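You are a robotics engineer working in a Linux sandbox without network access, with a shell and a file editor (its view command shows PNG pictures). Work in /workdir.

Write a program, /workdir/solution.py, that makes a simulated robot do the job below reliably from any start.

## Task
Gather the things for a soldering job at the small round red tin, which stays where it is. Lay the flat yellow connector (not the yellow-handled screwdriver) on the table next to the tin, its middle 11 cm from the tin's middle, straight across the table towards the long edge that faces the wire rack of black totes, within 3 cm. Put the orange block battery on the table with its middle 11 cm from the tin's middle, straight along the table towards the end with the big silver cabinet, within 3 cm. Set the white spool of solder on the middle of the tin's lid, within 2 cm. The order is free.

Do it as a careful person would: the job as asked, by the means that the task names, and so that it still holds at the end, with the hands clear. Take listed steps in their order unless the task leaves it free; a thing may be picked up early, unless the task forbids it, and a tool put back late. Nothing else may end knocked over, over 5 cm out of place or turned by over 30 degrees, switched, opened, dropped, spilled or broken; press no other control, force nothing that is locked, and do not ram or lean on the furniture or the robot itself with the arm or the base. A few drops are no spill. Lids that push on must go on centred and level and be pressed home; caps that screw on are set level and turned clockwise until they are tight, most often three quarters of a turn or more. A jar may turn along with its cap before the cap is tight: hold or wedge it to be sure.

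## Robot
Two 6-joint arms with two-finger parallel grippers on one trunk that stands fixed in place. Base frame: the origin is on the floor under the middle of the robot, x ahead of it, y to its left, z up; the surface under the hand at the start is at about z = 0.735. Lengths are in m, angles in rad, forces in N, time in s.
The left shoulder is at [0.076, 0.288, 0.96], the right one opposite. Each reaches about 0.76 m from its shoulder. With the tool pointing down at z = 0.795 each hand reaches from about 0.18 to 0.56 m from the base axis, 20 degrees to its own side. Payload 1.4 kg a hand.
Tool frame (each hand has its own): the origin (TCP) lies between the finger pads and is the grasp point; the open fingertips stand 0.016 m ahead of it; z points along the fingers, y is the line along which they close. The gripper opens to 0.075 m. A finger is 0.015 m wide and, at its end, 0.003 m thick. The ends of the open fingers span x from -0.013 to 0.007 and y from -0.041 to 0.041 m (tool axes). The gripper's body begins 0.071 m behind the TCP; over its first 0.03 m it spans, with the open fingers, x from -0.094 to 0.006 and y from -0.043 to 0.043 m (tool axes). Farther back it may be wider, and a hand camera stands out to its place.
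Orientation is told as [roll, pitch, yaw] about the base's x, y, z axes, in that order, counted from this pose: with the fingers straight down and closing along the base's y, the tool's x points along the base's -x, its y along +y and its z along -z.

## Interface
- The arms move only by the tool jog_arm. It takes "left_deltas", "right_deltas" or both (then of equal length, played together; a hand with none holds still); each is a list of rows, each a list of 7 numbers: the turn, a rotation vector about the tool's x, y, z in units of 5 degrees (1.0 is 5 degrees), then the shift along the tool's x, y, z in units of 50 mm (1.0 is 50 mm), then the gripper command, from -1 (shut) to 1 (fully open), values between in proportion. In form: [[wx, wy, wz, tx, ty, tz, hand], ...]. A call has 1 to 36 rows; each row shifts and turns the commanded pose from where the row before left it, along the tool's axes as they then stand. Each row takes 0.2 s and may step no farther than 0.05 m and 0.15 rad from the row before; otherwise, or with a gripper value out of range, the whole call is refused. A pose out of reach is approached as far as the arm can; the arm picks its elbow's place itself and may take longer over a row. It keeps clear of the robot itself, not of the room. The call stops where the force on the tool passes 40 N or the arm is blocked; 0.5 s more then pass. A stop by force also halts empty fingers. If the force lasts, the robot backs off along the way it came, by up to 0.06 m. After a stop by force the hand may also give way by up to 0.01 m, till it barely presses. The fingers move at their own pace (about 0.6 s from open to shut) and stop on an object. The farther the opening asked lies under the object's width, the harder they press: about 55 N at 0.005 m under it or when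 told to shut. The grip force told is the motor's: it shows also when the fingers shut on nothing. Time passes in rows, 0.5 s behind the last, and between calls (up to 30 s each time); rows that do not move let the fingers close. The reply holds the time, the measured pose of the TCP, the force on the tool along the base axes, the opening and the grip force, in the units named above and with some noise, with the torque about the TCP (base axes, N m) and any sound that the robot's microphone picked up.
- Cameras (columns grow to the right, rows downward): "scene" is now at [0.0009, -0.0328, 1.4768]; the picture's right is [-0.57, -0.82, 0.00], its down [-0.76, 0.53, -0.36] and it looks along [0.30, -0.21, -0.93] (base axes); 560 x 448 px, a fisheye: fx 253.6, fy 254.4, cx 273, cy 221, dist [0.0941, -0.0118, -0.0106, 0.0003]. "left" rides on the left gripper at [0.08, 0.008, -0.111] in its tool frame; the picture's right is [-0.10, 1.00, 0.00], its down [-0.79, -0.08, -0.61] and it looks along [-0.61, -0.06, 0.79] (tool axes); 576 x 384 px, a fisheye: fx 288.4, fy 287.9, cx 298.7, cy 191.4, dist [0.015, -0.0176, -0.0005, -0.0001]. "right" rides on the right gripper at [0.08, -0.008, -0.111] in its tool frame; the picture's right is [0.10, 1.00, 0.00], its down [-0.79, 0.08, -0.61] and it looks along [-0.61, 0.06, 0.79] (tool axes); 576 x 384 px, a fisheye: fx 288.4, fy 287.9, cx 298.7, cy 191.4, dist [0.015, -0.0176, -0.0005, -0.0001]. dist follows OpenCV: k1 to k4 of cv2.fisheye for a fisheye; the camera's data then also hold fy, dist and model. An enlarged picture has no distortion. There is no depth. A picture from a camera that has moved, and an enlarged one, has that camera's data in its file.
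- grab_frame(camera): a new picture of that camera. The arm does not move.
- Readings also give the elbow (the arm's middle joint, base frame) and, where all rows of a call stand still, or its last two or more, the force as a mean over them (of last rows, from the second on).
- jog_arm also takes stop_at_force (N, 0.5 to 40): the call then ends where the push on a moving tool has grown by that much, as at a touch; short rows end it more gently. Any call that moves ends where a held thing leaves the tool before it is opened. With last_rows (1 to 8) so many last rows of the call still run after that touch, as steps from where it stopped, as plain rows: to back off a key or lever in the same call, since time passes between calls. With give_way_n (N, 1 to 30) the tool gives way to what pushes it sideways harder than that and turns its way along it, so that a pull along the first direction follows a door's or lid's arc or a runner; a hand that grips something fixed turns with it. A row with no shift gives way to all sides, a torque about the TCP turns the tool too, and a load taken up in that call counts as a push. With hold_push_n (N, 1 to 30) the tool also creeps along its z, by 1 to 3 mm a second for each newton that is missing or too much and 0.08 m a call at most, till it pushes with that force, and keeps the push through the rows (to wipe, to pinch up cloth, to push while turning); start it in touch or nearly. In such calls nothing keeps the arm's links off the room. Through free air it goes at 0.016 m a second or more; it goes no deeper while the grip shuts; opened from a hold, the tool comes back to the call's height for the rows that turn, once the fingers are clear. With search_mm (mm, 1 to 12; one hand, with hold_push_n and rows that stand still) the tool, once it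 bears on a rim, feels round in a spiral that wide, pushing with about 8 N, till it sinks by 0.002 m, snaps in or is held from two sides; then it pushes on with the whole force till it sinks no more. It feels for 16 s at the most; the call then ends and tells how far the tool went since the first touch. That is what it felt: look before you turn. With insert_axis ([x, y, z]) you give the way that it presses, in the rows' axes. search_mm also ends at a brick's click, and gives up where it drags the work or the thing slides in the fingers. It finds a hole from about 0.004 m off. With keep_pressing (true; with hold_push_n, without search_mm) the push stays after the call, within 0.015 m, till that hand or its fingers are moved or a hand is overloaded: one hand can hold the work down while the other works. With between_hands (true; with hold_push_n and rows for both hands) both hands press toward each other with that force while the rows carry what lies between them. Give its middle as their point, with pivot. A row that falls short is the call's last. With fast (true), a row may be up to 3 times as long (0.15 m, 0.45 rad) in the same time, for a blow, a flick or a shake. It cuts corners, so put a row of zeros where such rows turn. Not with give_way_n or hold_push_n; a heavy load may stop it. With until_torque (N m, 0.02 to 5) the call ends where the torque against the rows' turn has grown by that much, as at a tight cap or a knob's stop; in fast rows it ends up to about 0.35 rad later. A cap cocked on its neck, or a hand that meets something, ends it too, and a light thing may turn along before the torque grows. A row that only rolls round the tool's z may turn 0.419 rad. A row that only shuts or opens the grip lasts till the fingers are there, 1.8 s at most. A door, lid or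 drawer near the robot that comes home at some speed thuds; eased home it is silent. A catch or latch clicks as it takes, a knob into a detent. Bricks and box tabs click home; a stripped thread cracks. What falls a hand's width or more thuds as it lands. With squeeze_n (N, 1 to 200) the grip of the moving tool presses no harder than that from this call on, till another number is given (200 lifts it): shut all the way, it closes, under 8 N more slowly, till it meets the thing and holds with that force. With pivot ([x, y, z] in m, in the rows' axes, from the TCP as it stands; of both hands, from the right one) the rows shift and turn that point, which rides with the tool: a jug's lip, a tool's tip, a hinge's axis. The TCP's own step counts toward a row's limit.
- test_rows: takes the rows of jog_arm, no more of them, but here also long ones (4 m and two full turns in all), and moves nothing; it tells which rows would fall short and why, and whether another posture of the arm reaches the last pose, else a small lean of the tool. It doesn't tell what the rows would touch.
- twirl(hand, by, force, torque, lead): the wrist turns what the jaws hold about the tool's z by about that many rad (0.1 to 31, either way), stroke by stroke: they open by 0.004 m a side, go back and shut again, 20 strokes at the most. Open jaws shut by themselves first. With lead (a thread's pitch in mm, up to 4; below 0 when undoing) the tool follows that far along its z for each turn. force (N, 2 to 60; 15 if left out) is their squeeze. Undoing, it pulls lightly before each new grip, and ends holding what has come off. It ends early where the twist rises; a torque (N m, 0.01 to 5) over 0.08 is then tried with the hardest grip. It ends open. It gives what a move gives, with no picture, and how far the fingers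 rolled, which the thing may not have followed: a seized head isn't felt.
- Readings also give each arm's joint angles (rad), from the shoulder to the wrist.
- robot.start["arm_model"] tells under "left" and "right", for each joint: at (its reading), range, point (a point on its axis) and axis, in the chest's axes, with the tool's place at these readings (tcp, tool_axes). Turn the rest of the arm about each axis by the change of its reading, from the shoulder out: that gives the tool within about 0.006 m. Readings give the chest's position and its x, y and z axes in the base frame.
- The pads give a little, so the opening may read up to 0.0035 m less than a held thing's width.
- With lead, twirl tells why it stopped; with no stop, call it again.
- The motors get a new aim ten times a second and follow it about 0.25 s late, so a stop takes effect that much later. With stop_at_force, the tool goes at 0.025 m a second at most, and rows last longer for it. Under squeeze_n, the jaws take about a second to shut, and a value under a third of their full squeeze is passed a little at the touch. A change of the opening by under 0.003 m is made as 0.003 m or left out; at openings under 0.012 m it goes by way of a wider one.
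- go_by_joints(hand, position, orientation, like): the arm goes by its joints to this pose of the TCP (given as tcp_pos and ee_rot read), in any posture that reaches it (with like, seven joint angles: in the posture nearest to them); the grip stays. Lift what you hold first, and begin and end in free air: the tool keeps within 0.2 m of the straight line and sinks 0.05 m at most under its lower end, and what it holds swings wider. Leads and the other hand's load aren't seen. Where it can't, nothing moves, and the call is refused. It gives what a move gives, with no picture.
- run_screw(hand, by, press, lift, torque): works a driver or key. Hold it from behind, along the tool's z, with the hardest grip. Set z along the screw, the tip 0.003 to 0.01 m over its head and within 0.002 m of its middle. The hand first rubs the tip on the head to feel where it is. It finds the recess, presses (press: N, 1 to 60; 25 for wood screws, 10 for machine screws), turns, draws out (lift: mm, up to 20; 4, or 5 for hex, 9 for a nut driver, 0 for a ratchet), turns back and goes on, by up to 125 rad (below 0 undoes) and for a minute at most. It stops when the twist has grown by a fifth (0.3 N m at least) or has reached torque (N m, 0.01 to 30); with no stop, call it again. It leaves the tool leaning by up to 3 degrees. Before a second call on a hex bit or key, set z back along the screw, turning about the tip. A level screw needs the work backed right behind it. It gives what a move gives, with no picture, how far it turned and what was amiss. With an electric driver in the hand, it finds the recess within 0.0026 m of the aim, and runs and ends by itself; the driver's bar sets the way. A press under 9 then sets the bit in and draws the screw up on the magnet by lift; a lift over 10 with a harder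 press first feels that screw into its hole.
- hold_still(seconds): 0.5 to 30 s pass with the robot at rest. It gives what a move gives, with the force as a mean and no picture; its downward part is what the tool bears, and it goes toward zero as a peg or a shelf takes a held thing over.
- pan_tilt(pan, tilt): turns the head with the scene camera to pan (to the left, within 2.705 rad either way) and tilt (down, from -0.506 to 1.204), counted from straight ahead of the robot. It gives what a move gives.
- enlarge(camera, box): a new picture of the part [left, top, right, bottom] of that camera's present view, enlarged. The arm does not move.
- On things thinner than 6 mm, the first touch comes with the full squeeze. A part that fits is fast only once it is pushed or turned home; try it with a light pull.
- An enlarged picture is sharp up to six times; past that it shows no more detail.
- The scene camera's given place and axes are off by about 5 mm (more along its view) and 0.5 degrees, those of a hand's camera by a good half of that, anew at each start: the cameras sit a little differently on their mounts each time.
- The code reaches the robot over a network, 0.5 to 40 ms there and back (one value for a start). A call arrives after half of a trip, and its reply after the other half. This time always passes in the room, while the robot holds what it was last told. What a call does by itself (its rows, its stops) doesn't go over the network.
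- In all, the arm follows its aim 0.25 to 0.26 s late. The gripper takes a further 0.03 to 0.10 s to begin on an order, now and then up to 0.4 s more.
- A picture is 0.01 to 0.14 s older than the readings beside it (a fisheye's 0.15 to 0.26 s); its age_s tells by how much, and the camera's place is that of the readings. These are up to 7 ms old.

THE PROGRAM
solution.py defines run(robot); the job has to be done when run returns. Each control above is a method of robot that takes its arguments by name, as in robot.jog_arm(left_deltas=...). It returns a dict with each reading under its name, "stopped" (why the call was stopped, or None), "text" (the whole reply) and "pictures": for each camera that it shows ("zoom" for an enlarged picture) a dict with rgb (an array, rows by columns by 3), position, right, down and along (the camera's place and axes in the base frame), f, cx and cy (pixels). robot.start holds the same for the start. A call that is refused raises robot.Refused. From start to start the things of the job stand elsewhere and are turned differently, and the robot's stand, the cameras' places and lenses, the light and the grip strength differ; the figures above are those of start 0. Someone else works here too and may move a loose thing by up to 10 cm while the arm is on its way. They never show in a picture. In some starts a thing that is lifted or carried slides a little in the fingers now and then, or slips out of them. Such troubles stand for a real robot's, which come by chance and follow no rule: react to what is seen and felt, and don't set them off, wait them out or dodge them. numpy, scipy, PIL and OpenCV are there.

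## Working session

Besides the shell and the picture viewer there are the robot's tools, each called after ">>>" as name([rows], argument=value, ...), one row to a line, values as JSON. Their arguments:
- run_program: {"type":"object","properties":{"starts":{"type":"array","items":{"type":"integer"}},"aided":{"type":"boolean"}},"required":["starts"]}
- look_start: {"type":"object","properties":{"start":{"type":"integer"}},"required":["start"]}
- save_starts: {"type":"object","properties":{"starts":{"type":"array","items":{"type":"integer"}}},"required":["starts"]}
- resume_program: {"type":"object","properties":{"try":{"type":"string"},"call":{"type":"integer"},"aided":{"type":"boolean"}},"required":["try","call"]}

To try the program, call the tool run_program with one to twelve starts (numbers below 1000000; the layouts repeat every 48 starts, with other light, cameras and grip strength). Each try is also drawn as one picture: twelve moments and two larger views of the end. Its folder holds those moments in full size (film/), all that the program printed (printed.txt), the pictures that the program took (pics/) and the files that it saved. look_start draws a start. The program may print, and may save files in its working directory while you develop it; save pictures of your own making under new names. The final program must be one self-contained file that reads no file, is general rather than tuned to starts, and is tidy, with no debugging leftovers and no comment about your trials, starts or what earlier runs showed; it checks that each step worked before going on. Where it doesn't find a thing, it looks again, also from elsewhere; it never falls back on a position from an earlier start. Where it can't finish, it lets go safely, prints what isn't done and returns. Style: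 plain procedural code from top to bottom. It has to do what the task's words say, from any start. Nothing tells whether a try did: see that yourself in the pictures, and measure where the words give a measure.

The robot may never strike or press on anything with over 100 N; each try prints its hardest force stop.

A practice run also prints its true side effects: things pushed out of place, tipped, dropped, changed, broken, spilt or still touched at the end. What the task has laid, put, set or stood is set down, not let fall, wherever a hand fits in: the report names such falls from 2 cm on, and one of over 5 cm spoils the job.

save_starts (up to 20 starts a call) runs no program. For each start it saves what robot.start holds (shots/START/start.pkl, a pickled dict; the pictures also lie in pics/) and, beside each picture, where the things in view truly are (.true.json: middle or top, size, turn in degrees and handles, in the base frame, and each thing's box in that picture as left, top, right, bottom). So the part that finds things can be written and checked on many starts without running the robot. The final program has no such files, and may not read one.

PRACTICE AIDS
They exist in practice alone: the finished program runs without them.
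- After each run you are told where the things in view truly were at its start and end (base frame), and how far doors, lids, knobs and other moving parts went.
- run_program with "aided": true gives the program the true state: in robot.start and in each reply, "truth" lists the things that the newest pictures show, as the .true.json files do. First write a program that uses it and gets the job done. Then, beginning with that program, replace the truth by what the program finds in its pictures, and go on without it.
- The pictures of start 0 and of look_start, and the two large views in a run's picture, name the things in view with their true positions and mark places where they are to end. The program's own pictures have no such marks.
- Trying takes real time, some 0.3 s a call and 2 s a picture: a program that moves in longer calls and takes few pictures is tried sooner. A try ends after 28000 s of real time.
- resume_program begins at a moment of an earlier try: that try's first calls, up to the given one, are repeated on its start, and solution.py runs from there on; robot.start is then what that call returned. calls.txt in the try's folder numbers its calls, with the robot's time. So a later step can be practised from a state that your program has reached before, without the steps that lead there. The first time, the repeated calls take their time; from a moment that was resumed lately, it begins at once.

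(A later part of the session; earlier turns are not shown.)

```bash
cd /workdir && sed -n 830,1250p solution.py
```

```text
            ball = block([0.08] * 3, 0.04)
            parts += [np.r_[start + ball, end + ball] for start, end in zip(links, links[1:])]
            parts.append(np.concatenate(fingers + [carried(pose, hand_points(hand))]))
    return grown(silhouette(camera, parts), int(0.014 * camera["f"]))


def behind_robot(cell, camera):
    """Mask of the pixels that the robot may cover."""
    return behind_arms(cell, camera) | grown(behind_plate(camera), int(0.014 * camera["f"]))


def behind_others(cell, camera, kind, place):
    """Mask of the pixels where the plate, another thing or the clutter may hide this place."""
    eye = camera["position"]
    parts = [part for thing in cell.things.values() for part in shape_of(thing)
             if thing.kind != kind and length(thing.middle - eye) < length(place - eye)]
    if cell.clutter:
        tops = cell.clutter.tops
        tops = tops[(apart(tops, eye) < apart(place, eye) - 0.02) & (apart(tops, place) < 0.2)]
        parts += [corners([VOXEL, VOXEL, top[2] - TABLE]) + top - (top[2] - TABLE) / 2 * UP for top in tops]
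    return snapped(camera, behind_plate(camera)) | grown(silhouette(camera, parts), int(0.003 * camera["f"]))


def hints(cell, view, kind):
    """Places within reach where a view shows a patch of the thing's colour, the likeliest first."""
    top = top_view([view], np.array([0.3, 0.0, TABLE]), 0.0, 0.0025, 800)
    reachable = np.minimum(*(apart(top["spots"], place) for place in SHOULDER.values())) < 0.9
    free = top["seen"] & reachable & ~grown(behind_robot(cell, top), -3)
    expected = np.prod(np.sort(SIZE[kind])[1:]) / 0.0025 ** 2
    masks = colour_masks(top["rgb"] * free[..., None], kind)
    likeness, found, places = np.mean(masks, axis=0), [], []
    for mask in masks:
        for patch in patches(grown(grown(mask, -1), 1), 0.06 * expected):
            standing_out = likeness[patch].mean() - likeness[grown(patch, 6) & ~grown(patch, 2)].mean()
            found.append((0.15 * abs(np.log(patch.sum() / expected)) - standing_out, tuple(middle_pixel(patch))))
    for _, pixel in sorted(found):
        place = at_height(top["position"], to_rays(top, pixel), TABLE + 0.02)
        if all(apart(place, other) > 0.04 for other in places):
            places.append(place)
    return places[:12]


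def find(cell, name, view, kind):
    """Look for a thing in a view, first where it was last. Tells whether it was found."""
    if kind == "tin" and "spool" in cell.things and cell.things["spool"].middle[2] > TABLE + SIZE["tin"][2]:
        return True  # The spool rests on it and hides it.
    last = [cell.things[kind].middle] if kind in cell.things else []
    best, best_score = None, 0.58
    for place in last + hints(cell, view, kind):
        if best_score > 0.8 or not in_view(view, place):
            continue
        close = enlarged(cell, name, view, place, 0.1)
        hidden = behind_arms(cell, close) | behind_others(cell, close, kind, place)
        for outline in outlines(close, kind, place, 0.08, hidden):
            fits = [resting_fit(outline, kind, TABLE)]
            if kind == "spool" and "tin" in cell.things:
                score, thing = resting_fit(outline, kind, TABLE + SIZE["tin"][2])
                if thing and apart(thing.middle, cell.things["tin"].middle) < 0.035:
                    fits.append((score, thing))
            for score, thing in fits:
                if kind == "spool" and score > 0.3:
                    score = max([score] + [match(edges, thing) for edges in edge_outlines(close, thing, hidden)])
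                if score > best_score:
                    best, best_score = thing, score
    if best:
        cell.things[kind] = best
    return best is not None


def search_by_hand(cell, kinds):
    """Look round with the hands, also under the plate. Their readings are off, so the nearest sight counts."""
    sights = []
    for hand, turn in product(SIDE, (-1.85, 1.85)):
        inward = -SIDE[hand] * INWARD
        pose = SHOULDER[hand] + 0.3 * level(inward) + 0.02 * UP, tool_axes(inward + turn, -15 * DEGREE)
        travel(cell, hand, way_in(cell, hand, pose))
        if "tin" in cell.things:
            correct_hand(cell, hand, ["tin"], 1)
        view = truly_placed(cell, hand, cell.robot.grab_frame(camera=hand)["pictures"][hand])
        sights += [(cell.things.pop(kind), view["position"]) for kind in kinds if find(cell, hand, view, kind)]
        park(cell, hand)
    for thing, _ in sorted(sights, key=lambda sight: -apart(sight[0].middle, sight[1])):
        cell.things[thing.kind] = thing


def survey(cell, kinds):
    """Find these things with the head from several sides, then with the hands. Tells which are missing."""
    missing = list(kinds)
    for pan in cell.home_pan, -0.8, 0.8:
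        if missing:
            view = head_view(cell, pan)
            missing = [kind for kind in missing if not find(cell, "scene", view, kind)]
    if missing:
        cell.things = {kind: thing for kind, thing in cell.things.items() if kind not in missing}
        search_by_hand(cell, missing)
    return [kind for kind in missing if kind not in cell.things]


# ----------------------------------------------- the table and its clutter

def bare_table(top, free, tin):
    """Mask of the pixels of a top view that show the bare table: its colour, and no edges."""
    pixel = (top["position"][2] - TABLE) / top["f"]
    shades = cv2.GaussianBlur(np.log(top["rgb"] + np.float32(8)), (0, 0), 1.2)
    shades -= np.median(shades[free & (apart(top["spots"], tin.middle) < 0.25)], axis=0)
    light = shades.mean(-1)
    like = free & (np.abs(shades - light[..., None]).max(-1) < 0.09) & (light > -0.55) & (light < 0.7)
    like &= ndimage.gaussian_gradient_magnitude(light, 1.0) < 0.03
    inner = grown(like, -int(0.007 / pixel))
    return like & grown(np.any(patches(inner, (0.12 / pixel) ** 2), axis=0), int(0.008 / pixel))


def across_table(cell):
    """The bearing square to the table's long edges, one way or the other."""
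    tin = cell.things["tin"]
    top = top_view([head_view(cell, bearing_of(tin.middle))], tin.middle, 0.0, 0.003, 600)
    free = top["seen"] & ~behind_robot(cell, top)
    whole = ndimage.binary_fill_holes(bare_table(top, free, tin))
    edge = top["spots"][whole & ~grown(whole, -1) & grown(free, -4)]
    bearings = np.arange(720) * np.pi / 720
    lines = ((edge - tin.middle) @ level(bearings).T / 0.002 + 1000).astype(int)
    votes = [np.convolve(np.bincount(line), [1, 2, 2, 1]).max() for line in lines.T]
    return bearings[np.argmax(votes)]


def find_rack(cell):
    """The way across the table toward the rack: the side with the totes' yellow lids."""
    across = across_table(cell)
    for tilt in 0.45, 0.15:
        lids = []
        for bearing in across, across - np.pi:
            view = head_view(cell, bearing, tilt)
            hue, strength, value = hue_strength_value(view["rgb"])
            yellow = (hue > 45) & (hue < 70) & (strength > 0.5) & (value > 0.3)
            lids.append((yellow & (pixel_rays(view) @ level(bearing) > 0.75)).sum())
        if max(lids) > 100 + 3 * min(lids):
            return level(across - np.pi * np.argmax(lids))
    raise Setback("the rack of totes was not found")


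def aligned(top, other, bare):
    """The other top view's picture, laid onto this one by the grain of the bare table."""
    grains = []
    for rgb in top["rgb"], other["rgb"]:
        light = np.log(rgb.mean(-1, dtype=np.float32) + 20)
        grains.append(np.clip(cv2.GaussianBlur(light, (0, 0), 1.5) - cv2.GaussianBlur(light, (0, 0), 7), -0.02, 0.02))
    likeness = cv2.matchTemplate(np.pad(grains[1] * bare, 20), grains[0] * bare, cv2.TM_CCORR)
    warp = np.eye(3, dtype=np.float32)
    warp[:2, 2] = np.array(cv2.minMaxLoc(likeness)[3]) - 20
    stop = cv2.TERM_CRITERIA_COUNT | cv2.TERM_CRITERIA_EPS, 30, 1e-4
    try:
        warp = cv2.findTransformECC(*grains, warp.copy(), cv2.MOTION_HOMOGRAPHY, stop, bare.astype(np.uint8), 1)[1]
    except cv2.error:
        print("The two views of the table are matched by a shift only.")
    return cv2.warpPerspective(other["rgb"], warp, bare.shape[::-1], flags=cv2.INTER_CUBIC | cv2.WARP_INVERSE_MAP)


def stereo_heights(top, other, bare):
    """For each pixel of a top view, how high over the table the two views put it."""
    pair = [cv2.GaussianBlur(np.clip((np.log(rgb + np.float32(20)) - 3) * 95, 0, 255), (0, 0), 0.7).astype(np.uint8)
            for rgb in (top["rgb"], aligned(top, other, bare))]
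    matcher = cv2.StereoSGBM_create(minDisparity=-4, numDisparities=32, blockSize=5, P1=200, P2=2400,
                                    mode=cv2.STEREO_SGBM_MODE_HH)
    depth = top["position"][2] - TABLE
    slip = cv2.medianBlur(np.maximum(matcher.compute(*pair), 0).astype(np.float32), 5) / 16 * depth / top["f"]
    return depth * slip / (apart(top["position"], other["position"]) + slip)


def stereo_scale(cell, top, heights):
    """How the measured heights of the known things compare with their true ones."""
    ratios = []
    for points in map(surface, cell.things.values()):
        tallest = points[:, 2].max()
        face = silhouette(top, [points[points[:, 2] > tallest - 0.003]])
        ratios += [np.median(heights[face]) / (tallest - TABLE)] if face.any() else []
    return np.clip(np.median(ratios), 0.7, 1.3)


def column_heights(top, feet, mask):
    """How tall a column on each foot could be without leaving a mask of the top view."""
    heights, standing = np.zeros(feet.shape[:2]), np.ones(feet.shape[:2], bool)
    for height in np.arange(0.002, TALLEST, 0.003):
        pixels = to_pixels(top, feet + height * UP).round().astype(int).clip(0, len(mask) - 1)
        standing &= mask[pixels[..., 1], pixels[..., 0]]
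        heights[standing] = height
    return heights


def clutter_heights(cell, feet, top, other):
    """The clutter's height on each foot of a grid.

    Small things are measured by stereo. Large ones are too plain for that,
    and are taken to be as tall as they could be.
    """
    eye = top["position"]
    free = top["seen"] & other["seen"] & ~behind_robot(cell, top)
    bare = bare_table(top, free, cell.things["tin"])
    own = grown(silhouette(top, [part for thing in cell.things.values() for part in shape_of(thing)]), 7)
    if "connector" in cell.things:
        grey = hue_strength_value(top["rgb"])[1] < 0.25
        own &= ~(grey & grown(silhouette(top, shape_of(cell.things["connector"])), -2))

    edges = np.percentile(top["spots"][bare] @ cell.toward_rack, [0.1, 99.9])

    def on_table(points):
        return np.abs(points @ cell.toward_rack - edges.mean()) < np.ptp(edges) / 2 - 0.015

    small = grown(~bare, -3) & free & ~own & on_table(top["spots"])
    rise = stereo_heights(top, other, grown(bare, -8))
    rise = rise[small] / stereo_scale(cell, top, rise)
    points = eye + (top["spots"][small] - eye) * (1 - rise[:, None] / (eye[2] - TABLE))
    index = tuple(((points - feet[0, 0]) / VOXEL).round().astype(int)[:, :2].clip(0, GRID - 1).T)
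    heights, support = np.zeros((2, GRID, GRID))
    np.maximum.at(heights, index, rise)
    np.add.at(support, index, 1)
    heights = np.minimum(heights * (support > 5), column_heights(top, feet, grown(~bare, 1)))
    heights = ndimage.median_filter(ndimage.grey_closing(heights, 3), 3)

    large = grown(grown(~bare & ~own, -45), 45)
    in_sight = (column_heights(top, feet, free) > 0) & on_table(feet)
    heights = np.maximum(heights, ndimage.grey_opening(column_heights(top, feet, large) * in_sight, 5))
    heights[heights < 0.008] = 0
    for thing in cell.things.values():
        heights[thing_distance(feet + (thing.middle[2] - TABLE) * UP, thing) < 0.006] = 0
    return heights


def map_clutter(cell):
    """Measure what else stands on the table, and how far each point above the table is from it."""
    tin = cell.things["tin"].middle
    middle = np.mean([thing.middle for thing in cell.things.values()], axis=0)
    ahead = bearing_of(tin)
    tiles = [middle + 0.24 * level(ahead + (quarter + 0.5) * np.pi / 2) for quarter in range(4)]
    views = []
    for pan in cell.home_pan + np.copysign(STEREO_PAN, ahead - cell.home_pan), cell.home_pan:
        view = head_view(cell, pan)
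        views.insert(0, [view] + [enlarged(cell, "scene", view, tile, 0.23) for tile in tiles])
    baseline = bearing_of(views[1][0]["position"] - views[0][0]["position"])
    offsets = (np.stack(np.indices((GRID, GRID)), -1) - GRID / 2) * VOXEL
    feet = np.dstack([tin[:2] + offsets, np.full((GRID, GRID), TABLE)])
    heights = clutter_heights(cell, feet, *(top_view(group, tin, baseline, 0.001, 1300) for group in views))
    solid = (np.arange(0, TALLEST + 0.05, VOXEL) < heights[..., None] + VOXEL / 2) & (heights[..., None] > 0)
    cell.clutter = SimpleNamespace(corner=feet[0, 0], tops=(feet + heights[..., None] * UP)[heights > 0],
                                   distance=ndimage.distance_transform_edt(~solid, VOXEL).astype(np.float32))


# ----------------------------------------------------------------- planning
#
# A "hold" is a thing as it lies in the tool frame. Costs grow from 0 where
# there is ample room to infinity where there is too little.

PAD = np.array([-0.004, 0.0, 0.007])
FAR_LOOK, NEAR_LOOK, LAST_LOOK = 0.13, 0.065, 0.03
STRETCHED = 0.01
CARRY_HEIGHTS = 0.06, 0.09, 0.12, 0.16

# The ways each thing may be left, and what they cost.
ENDS = {"connector": [(np.eye(3), 0), (turned("x", np.pi), 0)],
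        "spool": [(np.eye(3), 0), (turned("x", np.pi), 0)],
        "battery": [(np.eye(3), 0)] + [(turned("y", np.pi / 2) @ turned("z", quarter * np.pi / 2), 10)
                                       for quarter in range(4)]}


def shortfall(value, least, ample):
    return np.where(value < least, np.inf, (np.maximum(ample - value, 0) / (ample - least)) ** 2)


def hold_of(thing, pose):
    position, axes = pose
    middle = np.einsum("...i,...ij->...j", thing.middle - position, axes)
    return new_thing(thing.kind, middle, transposed(axes) @ thing.axes)


def closing_line(hold):
    """The line across a held thing along which the fingers press."""
    if hold.kind in ROUND:
        return np.eye(3)[1]
    line = hold.axes[:, np.abs(hold.axes[1]).argmax()]
    return line * np.sign(line[1])


def pinched(hold):
    """The hold once the fingers have pushed the thing to the middle between them."""
    line = closing_line(hold)
    return new_thing(hold.kind, hold.middle - [0, (hold.middle - PAD) @ line / line[1], 0], hold.axes)


def slid(hold, values):
    """The hold after the thing has shifted and turned between the pads."""
    turn = matrix(values[3:])
    return new_thing(hold.kind, PAD + values[:3] + turn @ (hold.middle - PAD), turn @ hold.axes)


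def swing_by(degrees):
    """Values for slid that swing a thing about the line between the pads."""
    return np.r_[0, 0, 0, 0, degrees * DEGREE, 0]


def held_thing(hold, pose):
    position, axes = pose
    return new_thing(hold.kind, position + axes @ hold.middle, axes @ hold.axes)


def pose_on(thing, hold):
    """The TCP pose that has this hold on a thing."""
    axes = thing.axes @ hold.axes.T
    return thing.middle - axes @ hold.middle, axes


def gaps(cell, points, without):
    """How near each set of points comes to the clutter and to the things, without those of these kinds."""
    index = np.moveaxis((points - cell.clutter.corner) / VOXEL, -1, 0)
    found = [ndimage.map_coordinates(cell.clutter.distance, index, order=1, mode="nearest") - VOXEL / 2]
    found += [thing_distance(points, thing) for thing in cell.things.values() if thing.kind not in without]
    return np.min(found, axis=(0, -1))


def body_gaps(points):
    """How near each set of points comes to the robot's body, less a small margin."""
    return np.min([box_distance(points, middle, np.eye(3), size) for middle, size in BODY], axis=(0, -1)) - 0.004


def spare_reach(cell, hand, pose):
    return joints_for(hand, *as_read(cell, hand, pose))[1]


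def reach_cost(cell, hand, pose):
    """For joints near the end of their range, and for a stretched arm, which swings."""
    joints, spare = joints_for(hand, *as_read(cell, hand, pose))
    margin = np.minimum(joints - LOWEST, HIGHEST - joints).min(-1)
    twisted = (joints[..., 5] - np.pi / 2) ** 2 + joints[..., 6] ** 2
    return (shortfall(spare, 0.0018, 0.04) + 5 * shortfall(spare, 0.0018, STRETCHED)
            + shortfall(margin, 0.03, 0.2) + 0.15 * twisted)


def heights_of(hand, pose, opening):
    """How high the hand's body and its lower fingertip are over the table."""
    position, axes = pose
    body, tips = ((axes[..., 2, :] @ points.T).min(-1) + position[..., 2] - TABLE
                  for points in (hand_points(hand), both_fingers(0.0)))
    return body, tips - opening / 2 * np.abs(axes[..., 2, 1])


def table_cost(hand, pose, opening=0.045):
    body, tips = heights_of(hand, pose, opening)
    return 3 * shortfall(body, -0.0001, 0.022) + 0.5 * shortfall(tips, -0.0001, 0.007)


def room_cost(cell, hand, pose, opening, kind, doubt=0.0):
    """For how near the hand and the arm, give or take a doubt, come to anything but the thing of this kind.

    The robot keeps clear of itself by its readings, so there has to be room by these too.
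    """
    links, read = pose_for(hand, joints_at(cell, hand, pose))[2], as_read(cell, hand, pose)
    body, fingers = (np.min([gaps(cell, carried(pose, points), [kind]), body_gaps(carried(pose, points)),
                             body_gaps(carried(read, points))], axis=0) - doubt
                     for points in (hand_points(hand), both_fingers(opening)))
    return (4 * shortfall(body, 0.0, 0.03) + 3 * shortfall(fingers, 0.0, 0.02)
            + 6 * shortfall(np.minimum(body, fingers), 0.0, 0.01)
            + 2 * shortfall(gaps(cell, links, [kind]) - doubt, 0.035, 0.065))


def column_cost(cell, hand, pose, opening, kind, backs=()):
    """For the room at these poses, above them, and drawn back from them; the hand is surer of its place lower down."""
    stations = [(raised(cell, hand, pose, rise), 0) for rise in (0, LAST_LOOK, NEAR_LOOK, 0.11)]
    stations += [(backed(cell, hand, pose, back), 0.3 * max(back - NEAR_LOOK, 0)) for back in backs]
    reached = np.isfinite([reach_cost(cell, hand, station) for station, _ in stations]).all(0)
    room = np.max([room_cost(cell, hand, station, opening, kind, doubt) for station, doubt in stations], 0)
    return np.where(reached, room, np.inf)


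def turning_cost(axes, other):
    """From 0 to 1 as two orientations differ."""
    return np.sqrt(np.maximum(3 - (axes * other).sum((-1, -2)), 0)) / 2


def grips_for(hand, thing):
    """TCP poses and openings that grip a thing, and what each costs for being askew, shallow or off the middle.

    A skewed hand points at the thing's middle, so that the fingers turn it into line as they shut.
    """
    if thing.kind in ROUND and upright(thing):
        faces = np.arange(36) * np.pi / 18
    else:
        lines = [axis for axis in thing.axes.T if abs(axis[2]) < 0.5 and extent(thing, axis) < 0.06]
        faces = [bearing_of(line) + turn for line in lines for turn in (np.pi / 2, -np.pi / 2)]
    skews, banks, slides, margins, rises = {
        "connector": (range(-24, 25, 6), range(-21, 22, 7), np.linspace(-0.9, 0.9, 13), [28, 17], [2, 6]),
        "battery": ([-10, 0, 10], [0], [-0.4, 0, 0.4], [28, 18], [2, 5, 8, 12]),
        "spool": ([0], [0], [-0.35, 0, 0.35], [28], [-2, 1, 4, 8])}[thing.kind]
    face, skew, bank, tilt, slide, rise, margin = (values.ravel() for values in np.meshgrid(
        faces, skews, banks, np.r_[-48:45:3, 45:63:1.5], slides, rises, margins))
    heading, width = face + skew * DEGREE, extent(thing, level(face + np.pi / 2))
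    axes = tool_axes(heading, tilt * DEGREE, bank * DEGREE)
    cosine, sine = np.cos(skew * DEGREE), np.abs(np.sin(skew * DEGREE))
    along = slide * (cosine * extent(thing, level(face)) / 2 - sine * width / 3)
    opening = np.minimum(width + margin / 1000 + 2 * sine * np.abs(along), WIDEST)
    position = thing.middle + along[:, None] * level(heading) + rise[:, None] / 1000 * UP - axes @ PAD
    position[:, 2] -= np.minimum(*heights_of(hand, (position, axes), opening)).clip(max=0)
    bite = thing.middle[2] + extent(thing, UP) / 2 - TABLE - heights_of(hand, (position, axes), -width)[1]
    cost = ((skew / 22) ** 2 * (1 + 3 * slide ** 2) + (bank / 16) ** 2 + ((tilt - 15) / 80) ** 2
            + 0.5 * slide ** 2 + 15 * np.abs(slide) ** 5 + 6 * shortfall(bite, 0.006, 0.015)
            + (rise - min(rises)) / 25 + 3 * width)
    if thing.kind in ROUND:
        cost = cost + 30 * slide ** 2 + (rise - min(rises)) / 6
    return (position, axes), opening, cost


def placings(cell, hand, hold, spot, count, leans):
    """TCP poses that set held things down on a spot, turned many ways, and their costs for reach and table."""
    ends, costs, lean = zip(*[(turned("z", 2 * np.pi * yaw / count) @ rest, cost + (lean / 7) ** 2, lean)
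                              for rest, cost in ENDS[hold.kind] for yaw in range(count) for lean in leans])
    middle, own = hold.middle[..., None, :], hold.axes[..., None, :, :]
    axes = np.array(ends) @ transposed(own) @ turned("y", np.array(lean) * DEGREE)
    height = extent(new_thing(hold.kind, spot, axes @ own), UP)
    pose = spot + height[..., None] / 2 * UP - (axes @ middle[..., None])[..., 0], axes
    return pose, costs + reach_cost(cell, hand, pose) + table_cost(hand, pose)


def best_placing(cell, hand, hold, spot, opening, start):
    """The best TCP pose to set a held thing down on a spot, coming from a pose, and its cost."""
```

```bash
cd /workdir && sed -n 1250,1684p solution.py
```

```text
    """The best TCP pose to set a held thing down on a spot, coming from a pose, and its cost."""
    leans = np.unique(np.outer([-1, 1], [0, 4, 8, 14, 22, 32, 44] if hold.kind == "connector" else [0, 3]))
    pose, cost = placings(cell, hand, hold, spot, 36, leans)
    cost = cost + turning_cost(pose[1], start[1])
    best = np.argsort(cost)[:100]
    pose, cost = picked(pose, best), cost[best]
    beside = [hold.kind] + ["tin"] * int(spot[2] > TABLE)
    cost = cost + column_cost(cell, hand, pose, opening, hold.kind)
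    cost = cost + 3 * shortfall(gaps(cell, carried(pose, surface(hold)), beside), 0.002, 0.02)
    return picked(pose, cost.argmin()), cost.min()


def best_carry(cell, hand, hold, start, end):
    """The poses over the start and the end between which a thing is best carried, and the cost.

    There should be room for the thing to swing down in the fingers.
    """
    swung = np.concatenate([surface(slid(hold, swing_by(degrees))) for degrees in (-45, 45)])
    options = []
    for height in CARRY_HEIGHTS:
        bottoms = [carried(pose, surface(hold))[:, 2].min() for pose in (start, end)]
        over = [raised(cell, hand, pose, max(TABLE + height - bottom, least))
                for pose, bottom, least in zip((start, end), bottoms, (0, 0.045))]
        path = joint_path(hand, *(joints_for(hand, *pose)[0] for pose in over))
        load = carried(path, surface(hold))
        cost = (room_cost(cell, hand, path, extent(hold, np.eye(3)[1]), hold.kind, 0.004) + table_cost(hand, path)
                + 4 * shortfall(np.minimum(gaps(cell, load, [hold.kind]), load[..., 2].min(-1) - TABLE), 0.008, 0.04)
                + 1.5 * shortfall(gaps(cell, carried(path, swung), [hold.kind]).clip(0), -0.001, 0.03))
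        options.append((over, cost.max() + 6 * height))
    return min(options, key=lambda option: option[1])


def best_grips(cell, hand, thing, spot, facing):
    """The most promising grips of a hand for moving a thing to a spot: their cost, pose and opening."""
    pose, opening, cost = grips_for(hand, thing)
    cost = cost + reach_cost(cell, hand, pose) + table_cost(hand, pose, opening)
    if facing is not None:
        cost = cost + 2 * turning_cost(pose[1], facing)
    for failed in cell.failed:
        if failed.hand == hand and failed.hold.kind == thing.kind:
            unlike = turning_cost(pose[1], failed.grip[1]) / 0.1 + length(pose[0] - failed.grip[0]) / 0.02
            cost = cost + 1 + 2 / (1 + unlike ** 2)

    keep = np.argsort(cost)[:np.clip(np.isfinite(cost).sum(), 1, 8000)]
    pose, opening, cost = picked(pose, keep), opening[keep], cost[keep]
    cost = cost + shortfall(thing_distance(carried(pose, both_fingers(opening)), thing).min(-1), 0.004, 0.014)
    onward = placings(cell, hand, hold_of(thing, pose), spot, 12, [0])[1].min(-1)

    keep = np.argsort(cost + onward + room_cost(cell, hand, pose, opening, thing.kind))[:600]
    pose, opening, cost, onward = picked(pose, keep), opening[keep], cost[keep], onward[keep]
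    cost = cost + 3 * shortfall(gaps(cell, carried(pose, both_fingers(0.0)), [thing.kind]), -0.004, 0.012)
    cost = cost + column_cost(cell, hand, pose, opening, thing.kind, np.linspace(NEAR_LOOK + 0.02, FAR_LOOK, 3))
    return [(cost[i], picked(pose, i), opening[i]) for i in np.argsort(cost + onward)[np.arange(15) ** 2 % len(cost)]
            if np.isfinite(cost[i] + onward[i])]


def best_plan(cell, thing, spot, hands, facing=None):
    """The best way to move a thing to a spot, or None. With facing, grips near those tool axes are preferred."""
    best = None
    for hand in hands:
        for cost, pose, opening in best_grips(cell, hand, thing, spot, facing):
            if best and cost > best.cost:
                continue
            hold = hold_of(thing, pose)
            end, placing_cost = best_placing(cell, hand, hold, spot, opening, pose)
            path = joint_path(hand, *way_in(cell, hand, backed(cell, hand, pose, FAR_LOOK)))
            cost = cost + placing_cost + room_cost(cell, hand, path, WIDEST, None, 0.02).max()
            if cost < (best.cost if best else np.inf):
                cost = cost + best_carry(cell, hand, hold, pose, end)[1]
            if cost < (best.cost if best else np.inf):
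                best = SimpleNamespace(hand=hand, grip=pose, hold=hold, opening=opening, spot=spot, cost=cost)
    return best


# ---------------------------------------------- looking with the hand's camera

GOOD_FIT = 0.45


def hand_close_up(cell, hand, thing, radius):
    """A close picture of where a thing should be, or None if that is out of the camera's view."""
    camera = hand_camera(cell, hand)
    return enlarged(cell, hand, camera, thing.middle, radius) if in_view(camera, thing.middle, 20) else None


def close_outlines(close, thing, within, hidden):
    found = outlines(close, thing.kind, thing.middle, within, hidden)
    return found + (edge_outlines(close, thing, hidden) if thing.kind in ("spool", "battery") else [])


def hand_fit(sights, pivot, doubt, start):
    """The hand's shift and turn and the loose thing's slide that explain these (outline, thing) pairs."""
    def corrected(values):
        turn = matrix(values[3:6])
        return [(SimpleNamespace(**{**vars(outline), "rim": outline.rim @ turn.T,
                                    "camera": moved_camera(outline.camera, values[:3], turn, pivot)}),
                 thing if thing.kind == "tin" else shifted(thing, values[6:])) for outline, thing in sights]

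    spread = np.array([0.011] * 3 + [3.3 * DEGREE] * 3 + [0.005, 0.005, 8 * DEGREE]) * doubt
    values = best_fit(lambda trial: [rim_gaps(outline.camera["position"], outline.rim, thing)
                                     for outline, thing in corrected(trial)], spread, start)
    score = min(match(*sight, strictness=2 * doubt ** 2) for sight in corrected(values))
    return SimpleNamespace(sights=sights, values=values, score=score - (length(values / spread) / 5) ** 4)


def best_sight(found, thing, pivot, doubt):
    """The best fit of a thing to one of these outlines, or None. From afar a battery's turn can be mistaken."""
    turns = [0, np.pi / 2] if thing.kind == "battery" and upright(thing) and doubt == 1 else [0]
    fits = []
    for outline, turn in product(found, turns):
        guess = shifted(thing, [0, 0, turn])
        offset = guess.middle - outline.camera["position"]
        for shift in np.zeros(3), offset - length(offset) * likeliest_ray(outline, guess):
            fits.append(hand_fit([(outline, guess)], pivot, doubt, np.r_[shift, np.zeros(6)]))
    return max(fits, key=lambda fit: fit.score, default=None)


def sight_of(cell, hand, thing, doubt):
    """Look at a thing with the hand's camera. Gives a fit or None, and whether the thing should have shown."""
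    close = hand_close_up(cell, hand, thing, 0.07)
    if close is None:
        return None, False
    pivot, camera, best = true_pose(cell, hand)[0], close, None
    for _ in range(2):
        hidden = behind_arms(cell, close) | behind_others(cell, camera, thing.kind, thing.middle)
        fit = best_sight(close_outlines(close, thing, 0.045, hidden), thing, pivot, doubt)
        if fit and fit.score > (best.score if best else GOOD_FIT):
            best = fit
        if not fit or not 0.1 < fit.score < 0.85:
            break
        # What stands in front of the thing shifts along with it.
        camera = moved_camera(close, fit.values[:3], matrix(fit.values[3:6]), pivot)
    return best, share(hidden, silhouette(camera, shape_of(thing))) < 0.4


def correct_hand(cell, hand, kinds, doubt, settling=0.5):
    """Correct the hand's error, and a loose thing's place, by what its camera sees.

    Tells whether the first of the things is as expected: seen or, on a later look, hidden.
    """
    cell.readings = cell.robot.hold_still(seconds=settling)
    best, in_sight = sight_of(cell, hand, cell.things[kinds[0]], doubt)
    if not best:
        return doubt < 1 and not in_sight
    other = sight_of(cell, hand, cell.things[kinds[1]], doubt)[0] if kinds[1:] else None
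    if other:
        start = np.r_[other.values[:6], best.values[6:] + np.r_[(other.values - best.values)[:2], 0]]
        both = hand_fit(best.sights + other.sights, true_pose(cell, hand)[0], doubt, start)
        if both.score < 0.2 and min(best.score, other.score) > 0.8:
            return False
        best = both if both.score > GOOD_FIT else best
    thing, (position, axes) = best.sights[0][1], true_pose(cell, hand)
    corrected = position + best.values[:3], matrix(best.values[3:6]) @ axes
    cell.error[hand] = error_between(hand, read_pose(cell, hand), corrected)
    if thing.kind == "tin":  # Only the tin is sure not to have been moved.
        cell.usual_error[hand] = cell.error[hand]
    cell.things[thing.kind] = thing if thing.kind == "tin" else shifted(thing, best.values[6:])
    return True


def measured_hold(cell, hand, hold):
    """The hold as the hand's camera shows it.

    Any thing may slide in the fingers. The small ones sit square between the pads; the long
    connector may stay askew or swing, and it swings far once it has slid down to the fingertips.
    """
    cell.readings = cell.robot.hold_still(seconds=0.5)
    pose = true_pose(cell, hand)
    squared = np.r_[0, 0, 0, np.cross(closing_line(hold), [0, 1, 0])]
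    if hold.kind == "connector":
        sagged = np.r_[-0.018 * UP @ pose[1], 0, 0, 0]
        guesses = [squared, swing_by(0), swing_by(-15), swing_by(15), sagged + swing_by(-35), sagged + swing_by(35)]
        play = [6, 8, 6]
    else:
        hold, guesses, play = slid(hold, squared), [np.zeros(6)], [2, 2, 2]
    spread = np.r_[0.006, 0.003, 0.006, np.radians(play)]

    close = hand_close_up(cell, hand, held_thing(hold, pose), 0.06)
    found = close_outlines(close, held_thing(hold, pose), 0.035, behind_arms(cell, close)) if close else []
    best, best_score = hold, GOOD_FIT - 0.05
    for outline, guess in product(found, guesses):
        values = guess + best_fit(lambda trial: [rim_gaps(close["position"], outline.rim,
                                                          held_thing(slid(hold, guess + trial), pose))], spread)
        score = match(outline, held_thing(slid(hold, values), pose), 1.0) - 0.08 * min(length(values / spread), 3)
        if score > best_score:
            best, best_score = slid(hold, values), score
    return best


# ------------------------------------------------------------ moving a thing

def holding(cell, hand):
    return cell.opening[hand] == 0 and grip_width(cell, hand) > 0.008


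def check_grip(cell, hand, kind):
    if not holding(cell, hand):
        raise Setback(f"the {kind} is not in the fingers")


def grip_pose(cell, plan):
    return pose_on(cell.things[plan.hold.kind], plan.hold)


def look_at(cell, plan, doubt):
    kind = plan.hold.kind
    if not any(correct_hand(cell, plan.hand, [kind, "tin"], doubt, settling) for settling in (0.5, 3.0)):
        cell.usual_error[plan.hand] = NO_ERROR
        raise Setback(f"the {kind} is not where it was")


def renew(cell, plan):
    """Plan the grip anew with what the hand's camera has shown."""
    renewed = best_plan(cell, cell.things[plan.hold.kind], plan.spot, [plan.hand], true_pose(cell, plan.hand)[1])
    if renewed is None:
        raise Setback(f"there is no room to grip the {plan.hold.kind}")
    plan.grip, plan.hold, plan.opening = renewed.grip, renewed.hold, renewed.opening


def hover(cell, plan):
    """Bring the open fingers over a thing, looking on the way.

    The hand's error changes as the arm stretches, so a grip that proves to be too far out is planned anew.
    """
    hand = plan.hand

    def far():
        return backed(cell, hand, grip_pose(cell, plan), FAR_LOOK)

    def near():
        return raised(cell, hand, grip_pose(cell, plan), NEAR_LOOK)

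    cell.error[hand] = cell.usual_error[hand]
    travel(cell, hand, way_in(cell, hand, far()))
    look_at(cell, plan, 1)
    renew(cell, plan)
    if miss_of(cell, hand, far()) > 0.03:
        travel(cell, hand, [joints_at(cell, hand, far())], 0.02)
        look_at(cell, plan, 0.7)
    ease(cell, hand, near(), 0.005)
    look_at(cell, plan, 0.7)
    if spare_reach(cell, hand, grip_pose(cell, plan)) < STRETCHED:
        retreat = far()
        renew(cell, plan)
        if miss_of(cell, hand, near()) > 0.03:
            travel(cell, hand, [joints_at(cell, hand, pose) for pose in (retreat, far(), near())], 0.02)
            look_at(cell, plan, 0.7)
    set_opening(cell, hand, plan.opening)
    ease(cell, hand, raised(cell, hand, grip_pose(cell, plan), LAST_LOOK), 0.004)
    look_at(cell, plan, 0.4)


def lower_round(cell, plan):
    """Lower the open fingers round a thing. A stretched arm swings, so its hand is rested lightly on the table."""
    hand, pose = plan.hand, grip_pose(cell, plan)
    height = min(heights_of(hand, pose, plan.opening))
    ease(cell, hand, raised(cell, hand, pose, 0.012), 0.004)
    if spare_reach(cell, hand, pose) > 1.5 * STRETCHED or height > 0.01:
        ease(cell, hand, pose, 0.003)
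    else:
        position, axes = cell.command[hand]
        jog(cell, hand, [within_reach(hand, position - (0.02 + height) * UP, axes)], 0.003, settling=3)


def pick_up(cell, plan):
    hand, kind = plan.hand, plan.hold.kind
    plan.grip = true_pose(cell, hand)
    plan.hold = pinched(hold_of(cell.things[kind], plan.grip))
    set_opening(cell, hand, 0)
    check_grip(cell, hand, kind)
    if not any(size - 0.008 < grip_width(cell, hand) < size + 0.003 for size in SIZE[kind]):
        set_opening(cell, hand, plan.opening)
        raise Setback(f"the fingers did not shut on the {kind} alone")
    under_plate = PLATE_FRONT + 0.01 - surface(cell.things[kind])[:, 0].min()
    if under_plate > 0:
        position, axes = cell.command[hand]
        jog(cell, hand, [(position + 0.015 * UP + ahead * level(0.0), axes) for ahead in (0, under_plate)], 0.008)
    lift(cell, hand, 0.04)
    check_grip(cell, hand, kind)


def carry(cell, hand, hold, end):
    """Carry the held thing till it is over its place at this TCP pose."""
    over, cost = best_carry(cell, hand, hold, true_pose(cell, hand), end)
    if not np.isfinite(cost):
        raise Setback(f"there is no way to carry the {hold.kind}")
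    travel(cell, hand, [joints_at(cell, hand, pose) for pose in over], 0.02)
    check_grip(cell, hand, hold.kind)


def deliver(cell, plan):
    """Carry the held thing to its spot and lower it till it rests there."""
    hand, kind = plan.hand, plan.hold.kind

    def placing():
        plan.hold = measured_hold(cell, hand, plan.hold)
        end, cost = best_placing(cell, hand, plan.hold, plan.spot, plan.opening, true_pose(cell, hand))
        if not np.isfinite(cost):
            raise Setback(f"there is no room to set the {kind} down")
        return end

    end = placing()
    carry(cell, hand, plan.hold, end)
    cell.things[kind] = held_thing(plan.hold, true_pose(cell, hand))
    correct_hand(cell, hand, ["tin"], 0.7)
    end = placing()
    ease(cell, hand, raised(cell, hand, end, 0.04), 0.005)
    ease(cell, hand, raised(cell, hand, end, 0.018), 0.003)
    touched = sink(cell, hand, 0.06)
    check_grip(cell, hand, kind)
    if not touched:
        raise Setback(f"the {kind} found nothing to rest on")


def put_down(cell, plan):
    """Lower the held thing after a setback: back where it came from, unless it is over its spot or cannot get back."""
    hand = plan.hand
    if apart(held_thing(plan.hold, true_pose(cell, hand)).middle, plan.spot) > TOLERANCE[plan.hold.kind]:
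        with suppress(Setback):
            carry(cell, hand, plan.hold, plan.grip)
            ease(cell, hand, raised(cell, hand, plan.grip, 0.03), 0.005)
    with suppress(Setback):
        if holding(cell, hand):
            sink(cell, hand, 0.25)


def withdraw(cell, plan):
    """Let go, and take the hand up and away."""
    hand = plan.hand
    with suppress(Setback):
        if holding(cell, hand):
            cell.things[plan.hold.kind] = held_thing(plan.hold, true_pose(cell, hand))
            set_opening(cell, hand, plan.opening)
        lift(cell, hand, 0.08)
    cell.opening[hand] = WIDEST
    park(cell, hand)


def move_thing(cell, plan):
    """Try to move a thing as planned. Either way, the hand ends empty and parked."""
    try:
        hover(cell, plan)
        lower_round(cell, plan)
        pick_up(cell, plan)
        deliver(cell, plan)
    except (Setback, cell.robot.Refused) as setback:
        print(f"Setback: {setback}.")
        cell.failed.append(plan)
        if holding(cell, plan.hand):
            put_down(cell, plan)
    withdraw(cell, plan)


# ------------------------------------------------------------------- the job

WELL_WITHIN = 2 / 3
MOST_MOVES = 16


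def spot_for(cell, kind):
    """The point that a thing is to rest on. Seen from the table, the cabinet is to the right of the rack."""
    under_tin = np.r_[cell.things["tin"].middle[:2], TABLE]
    return under_tin + {"connector": BESIDE_TIN * cell.toward_rack,
                        "battery": BESIDE_TIN * np.cross(cell.toward_rack, UP),
                        "spool": SIZE["tin"][2] * UP}[kind]


def in_place(cell, kind, part=1.0):
    """Whether a thing was last seen within this part of its tolerance."""
    if kind not in cell.things or "tin" not in cell.things:
        return False
    thing = cell.things[kind]
    foot = thing.middle - extent(thing, UP) / 2 * UP
    return length(foot - spot_for(cell, kind)) < part * TOLERANCE[kind]


def next_plan(cell, kinds):
    """The easiest move. If no thing can go straight to its spot, one goes part of the way.

    The spool could be knocked off the tin, so it goes last unless it is in the way or the others keep failing.
    """
    others = [kind for kind in kinds if kind != "spool" and sum(plan.hold.kind == kind for plan in cell.failed) < 4]
    crowded = [place for kind in others for place in (cell.things[kind].middle, spot_for(cell, kind))]
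    in_the_way = "spool" in kinds and any(apart(cell.things["spool"].middle, place) < 0.09 for place in crowded)
    for part, group in product((1.0, 0.5, 0.3, 0.7), (kinds if in_the_way else others, kinds)):
        plans = []
        for kind in group:
            thing, spot = cell.things[kind], spot_for(cell, kind)
            if part < 1:
                spot = np.r_[(thing.middle + part * (spot - thing.middle))[:2], TABLE]
            plan = best_plan(cell, thing, spot, SIDE)
            if plan and plan.cost < 2:
                return plan
            plans += [plan] if plan else []
        if plans:
            return min(plans, key=lambda plan: plan.cost)
    return None


def get_bearings(cell):
    """Clear the head's view, and find the tin and which way the table lies."""
    for hand in sorted(SIDE, key=lambda hand: abs(cell.command[hand][0][1])):
        swing_in(cell, hand)
        park(cell, hand)
    if survey(cell, ["tin"]):
        raise Setback("the tin was not found")
    ahead = bearing_of(cell.things["tin"].middle)
    cell.home_pan = ahead - np.copysign(STEREO_PAN / 2, ahead)
    cell.toward_rack = find_rack(cell)


def gather(cell):
    """Look, and move one thing, till the look shows all of them well within their tolerance."""
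    for moves in range(MOST_MOVES + 1):
        if "tin" in survey(cell, SIZE):
            raise Setback("the tin was not found")
        kinds = [kind for kind in TOLERANCE if kind in cell.things and not in_place(cell, kind, WELL_WITHIN)]
        if not kinds or moves == MOST_MOVES:
            return
        map_clutter(cell)
        plan = next_plan(cell, kinds)
        if plan is None:
            raise Setback(f"there is no safe way to move the {' or the '.join(kinds)}")
        move_thing(cell, plan)


def run(robot):
    cell = new_cell(robot)
    try:
        get_bearings(cell)
        gather(cell)
    except (Setback, robot.Refused) as setback:
        print(f"Stopped: {setback}.")
    undone = [kind for kind in TOLERANCE if cell.toward_rack is None or not in_place(cell, kind)]
    print(f"Not done: {', '.join(undone)}." if undone else "The connector, the battery and the spool are in place.")
```

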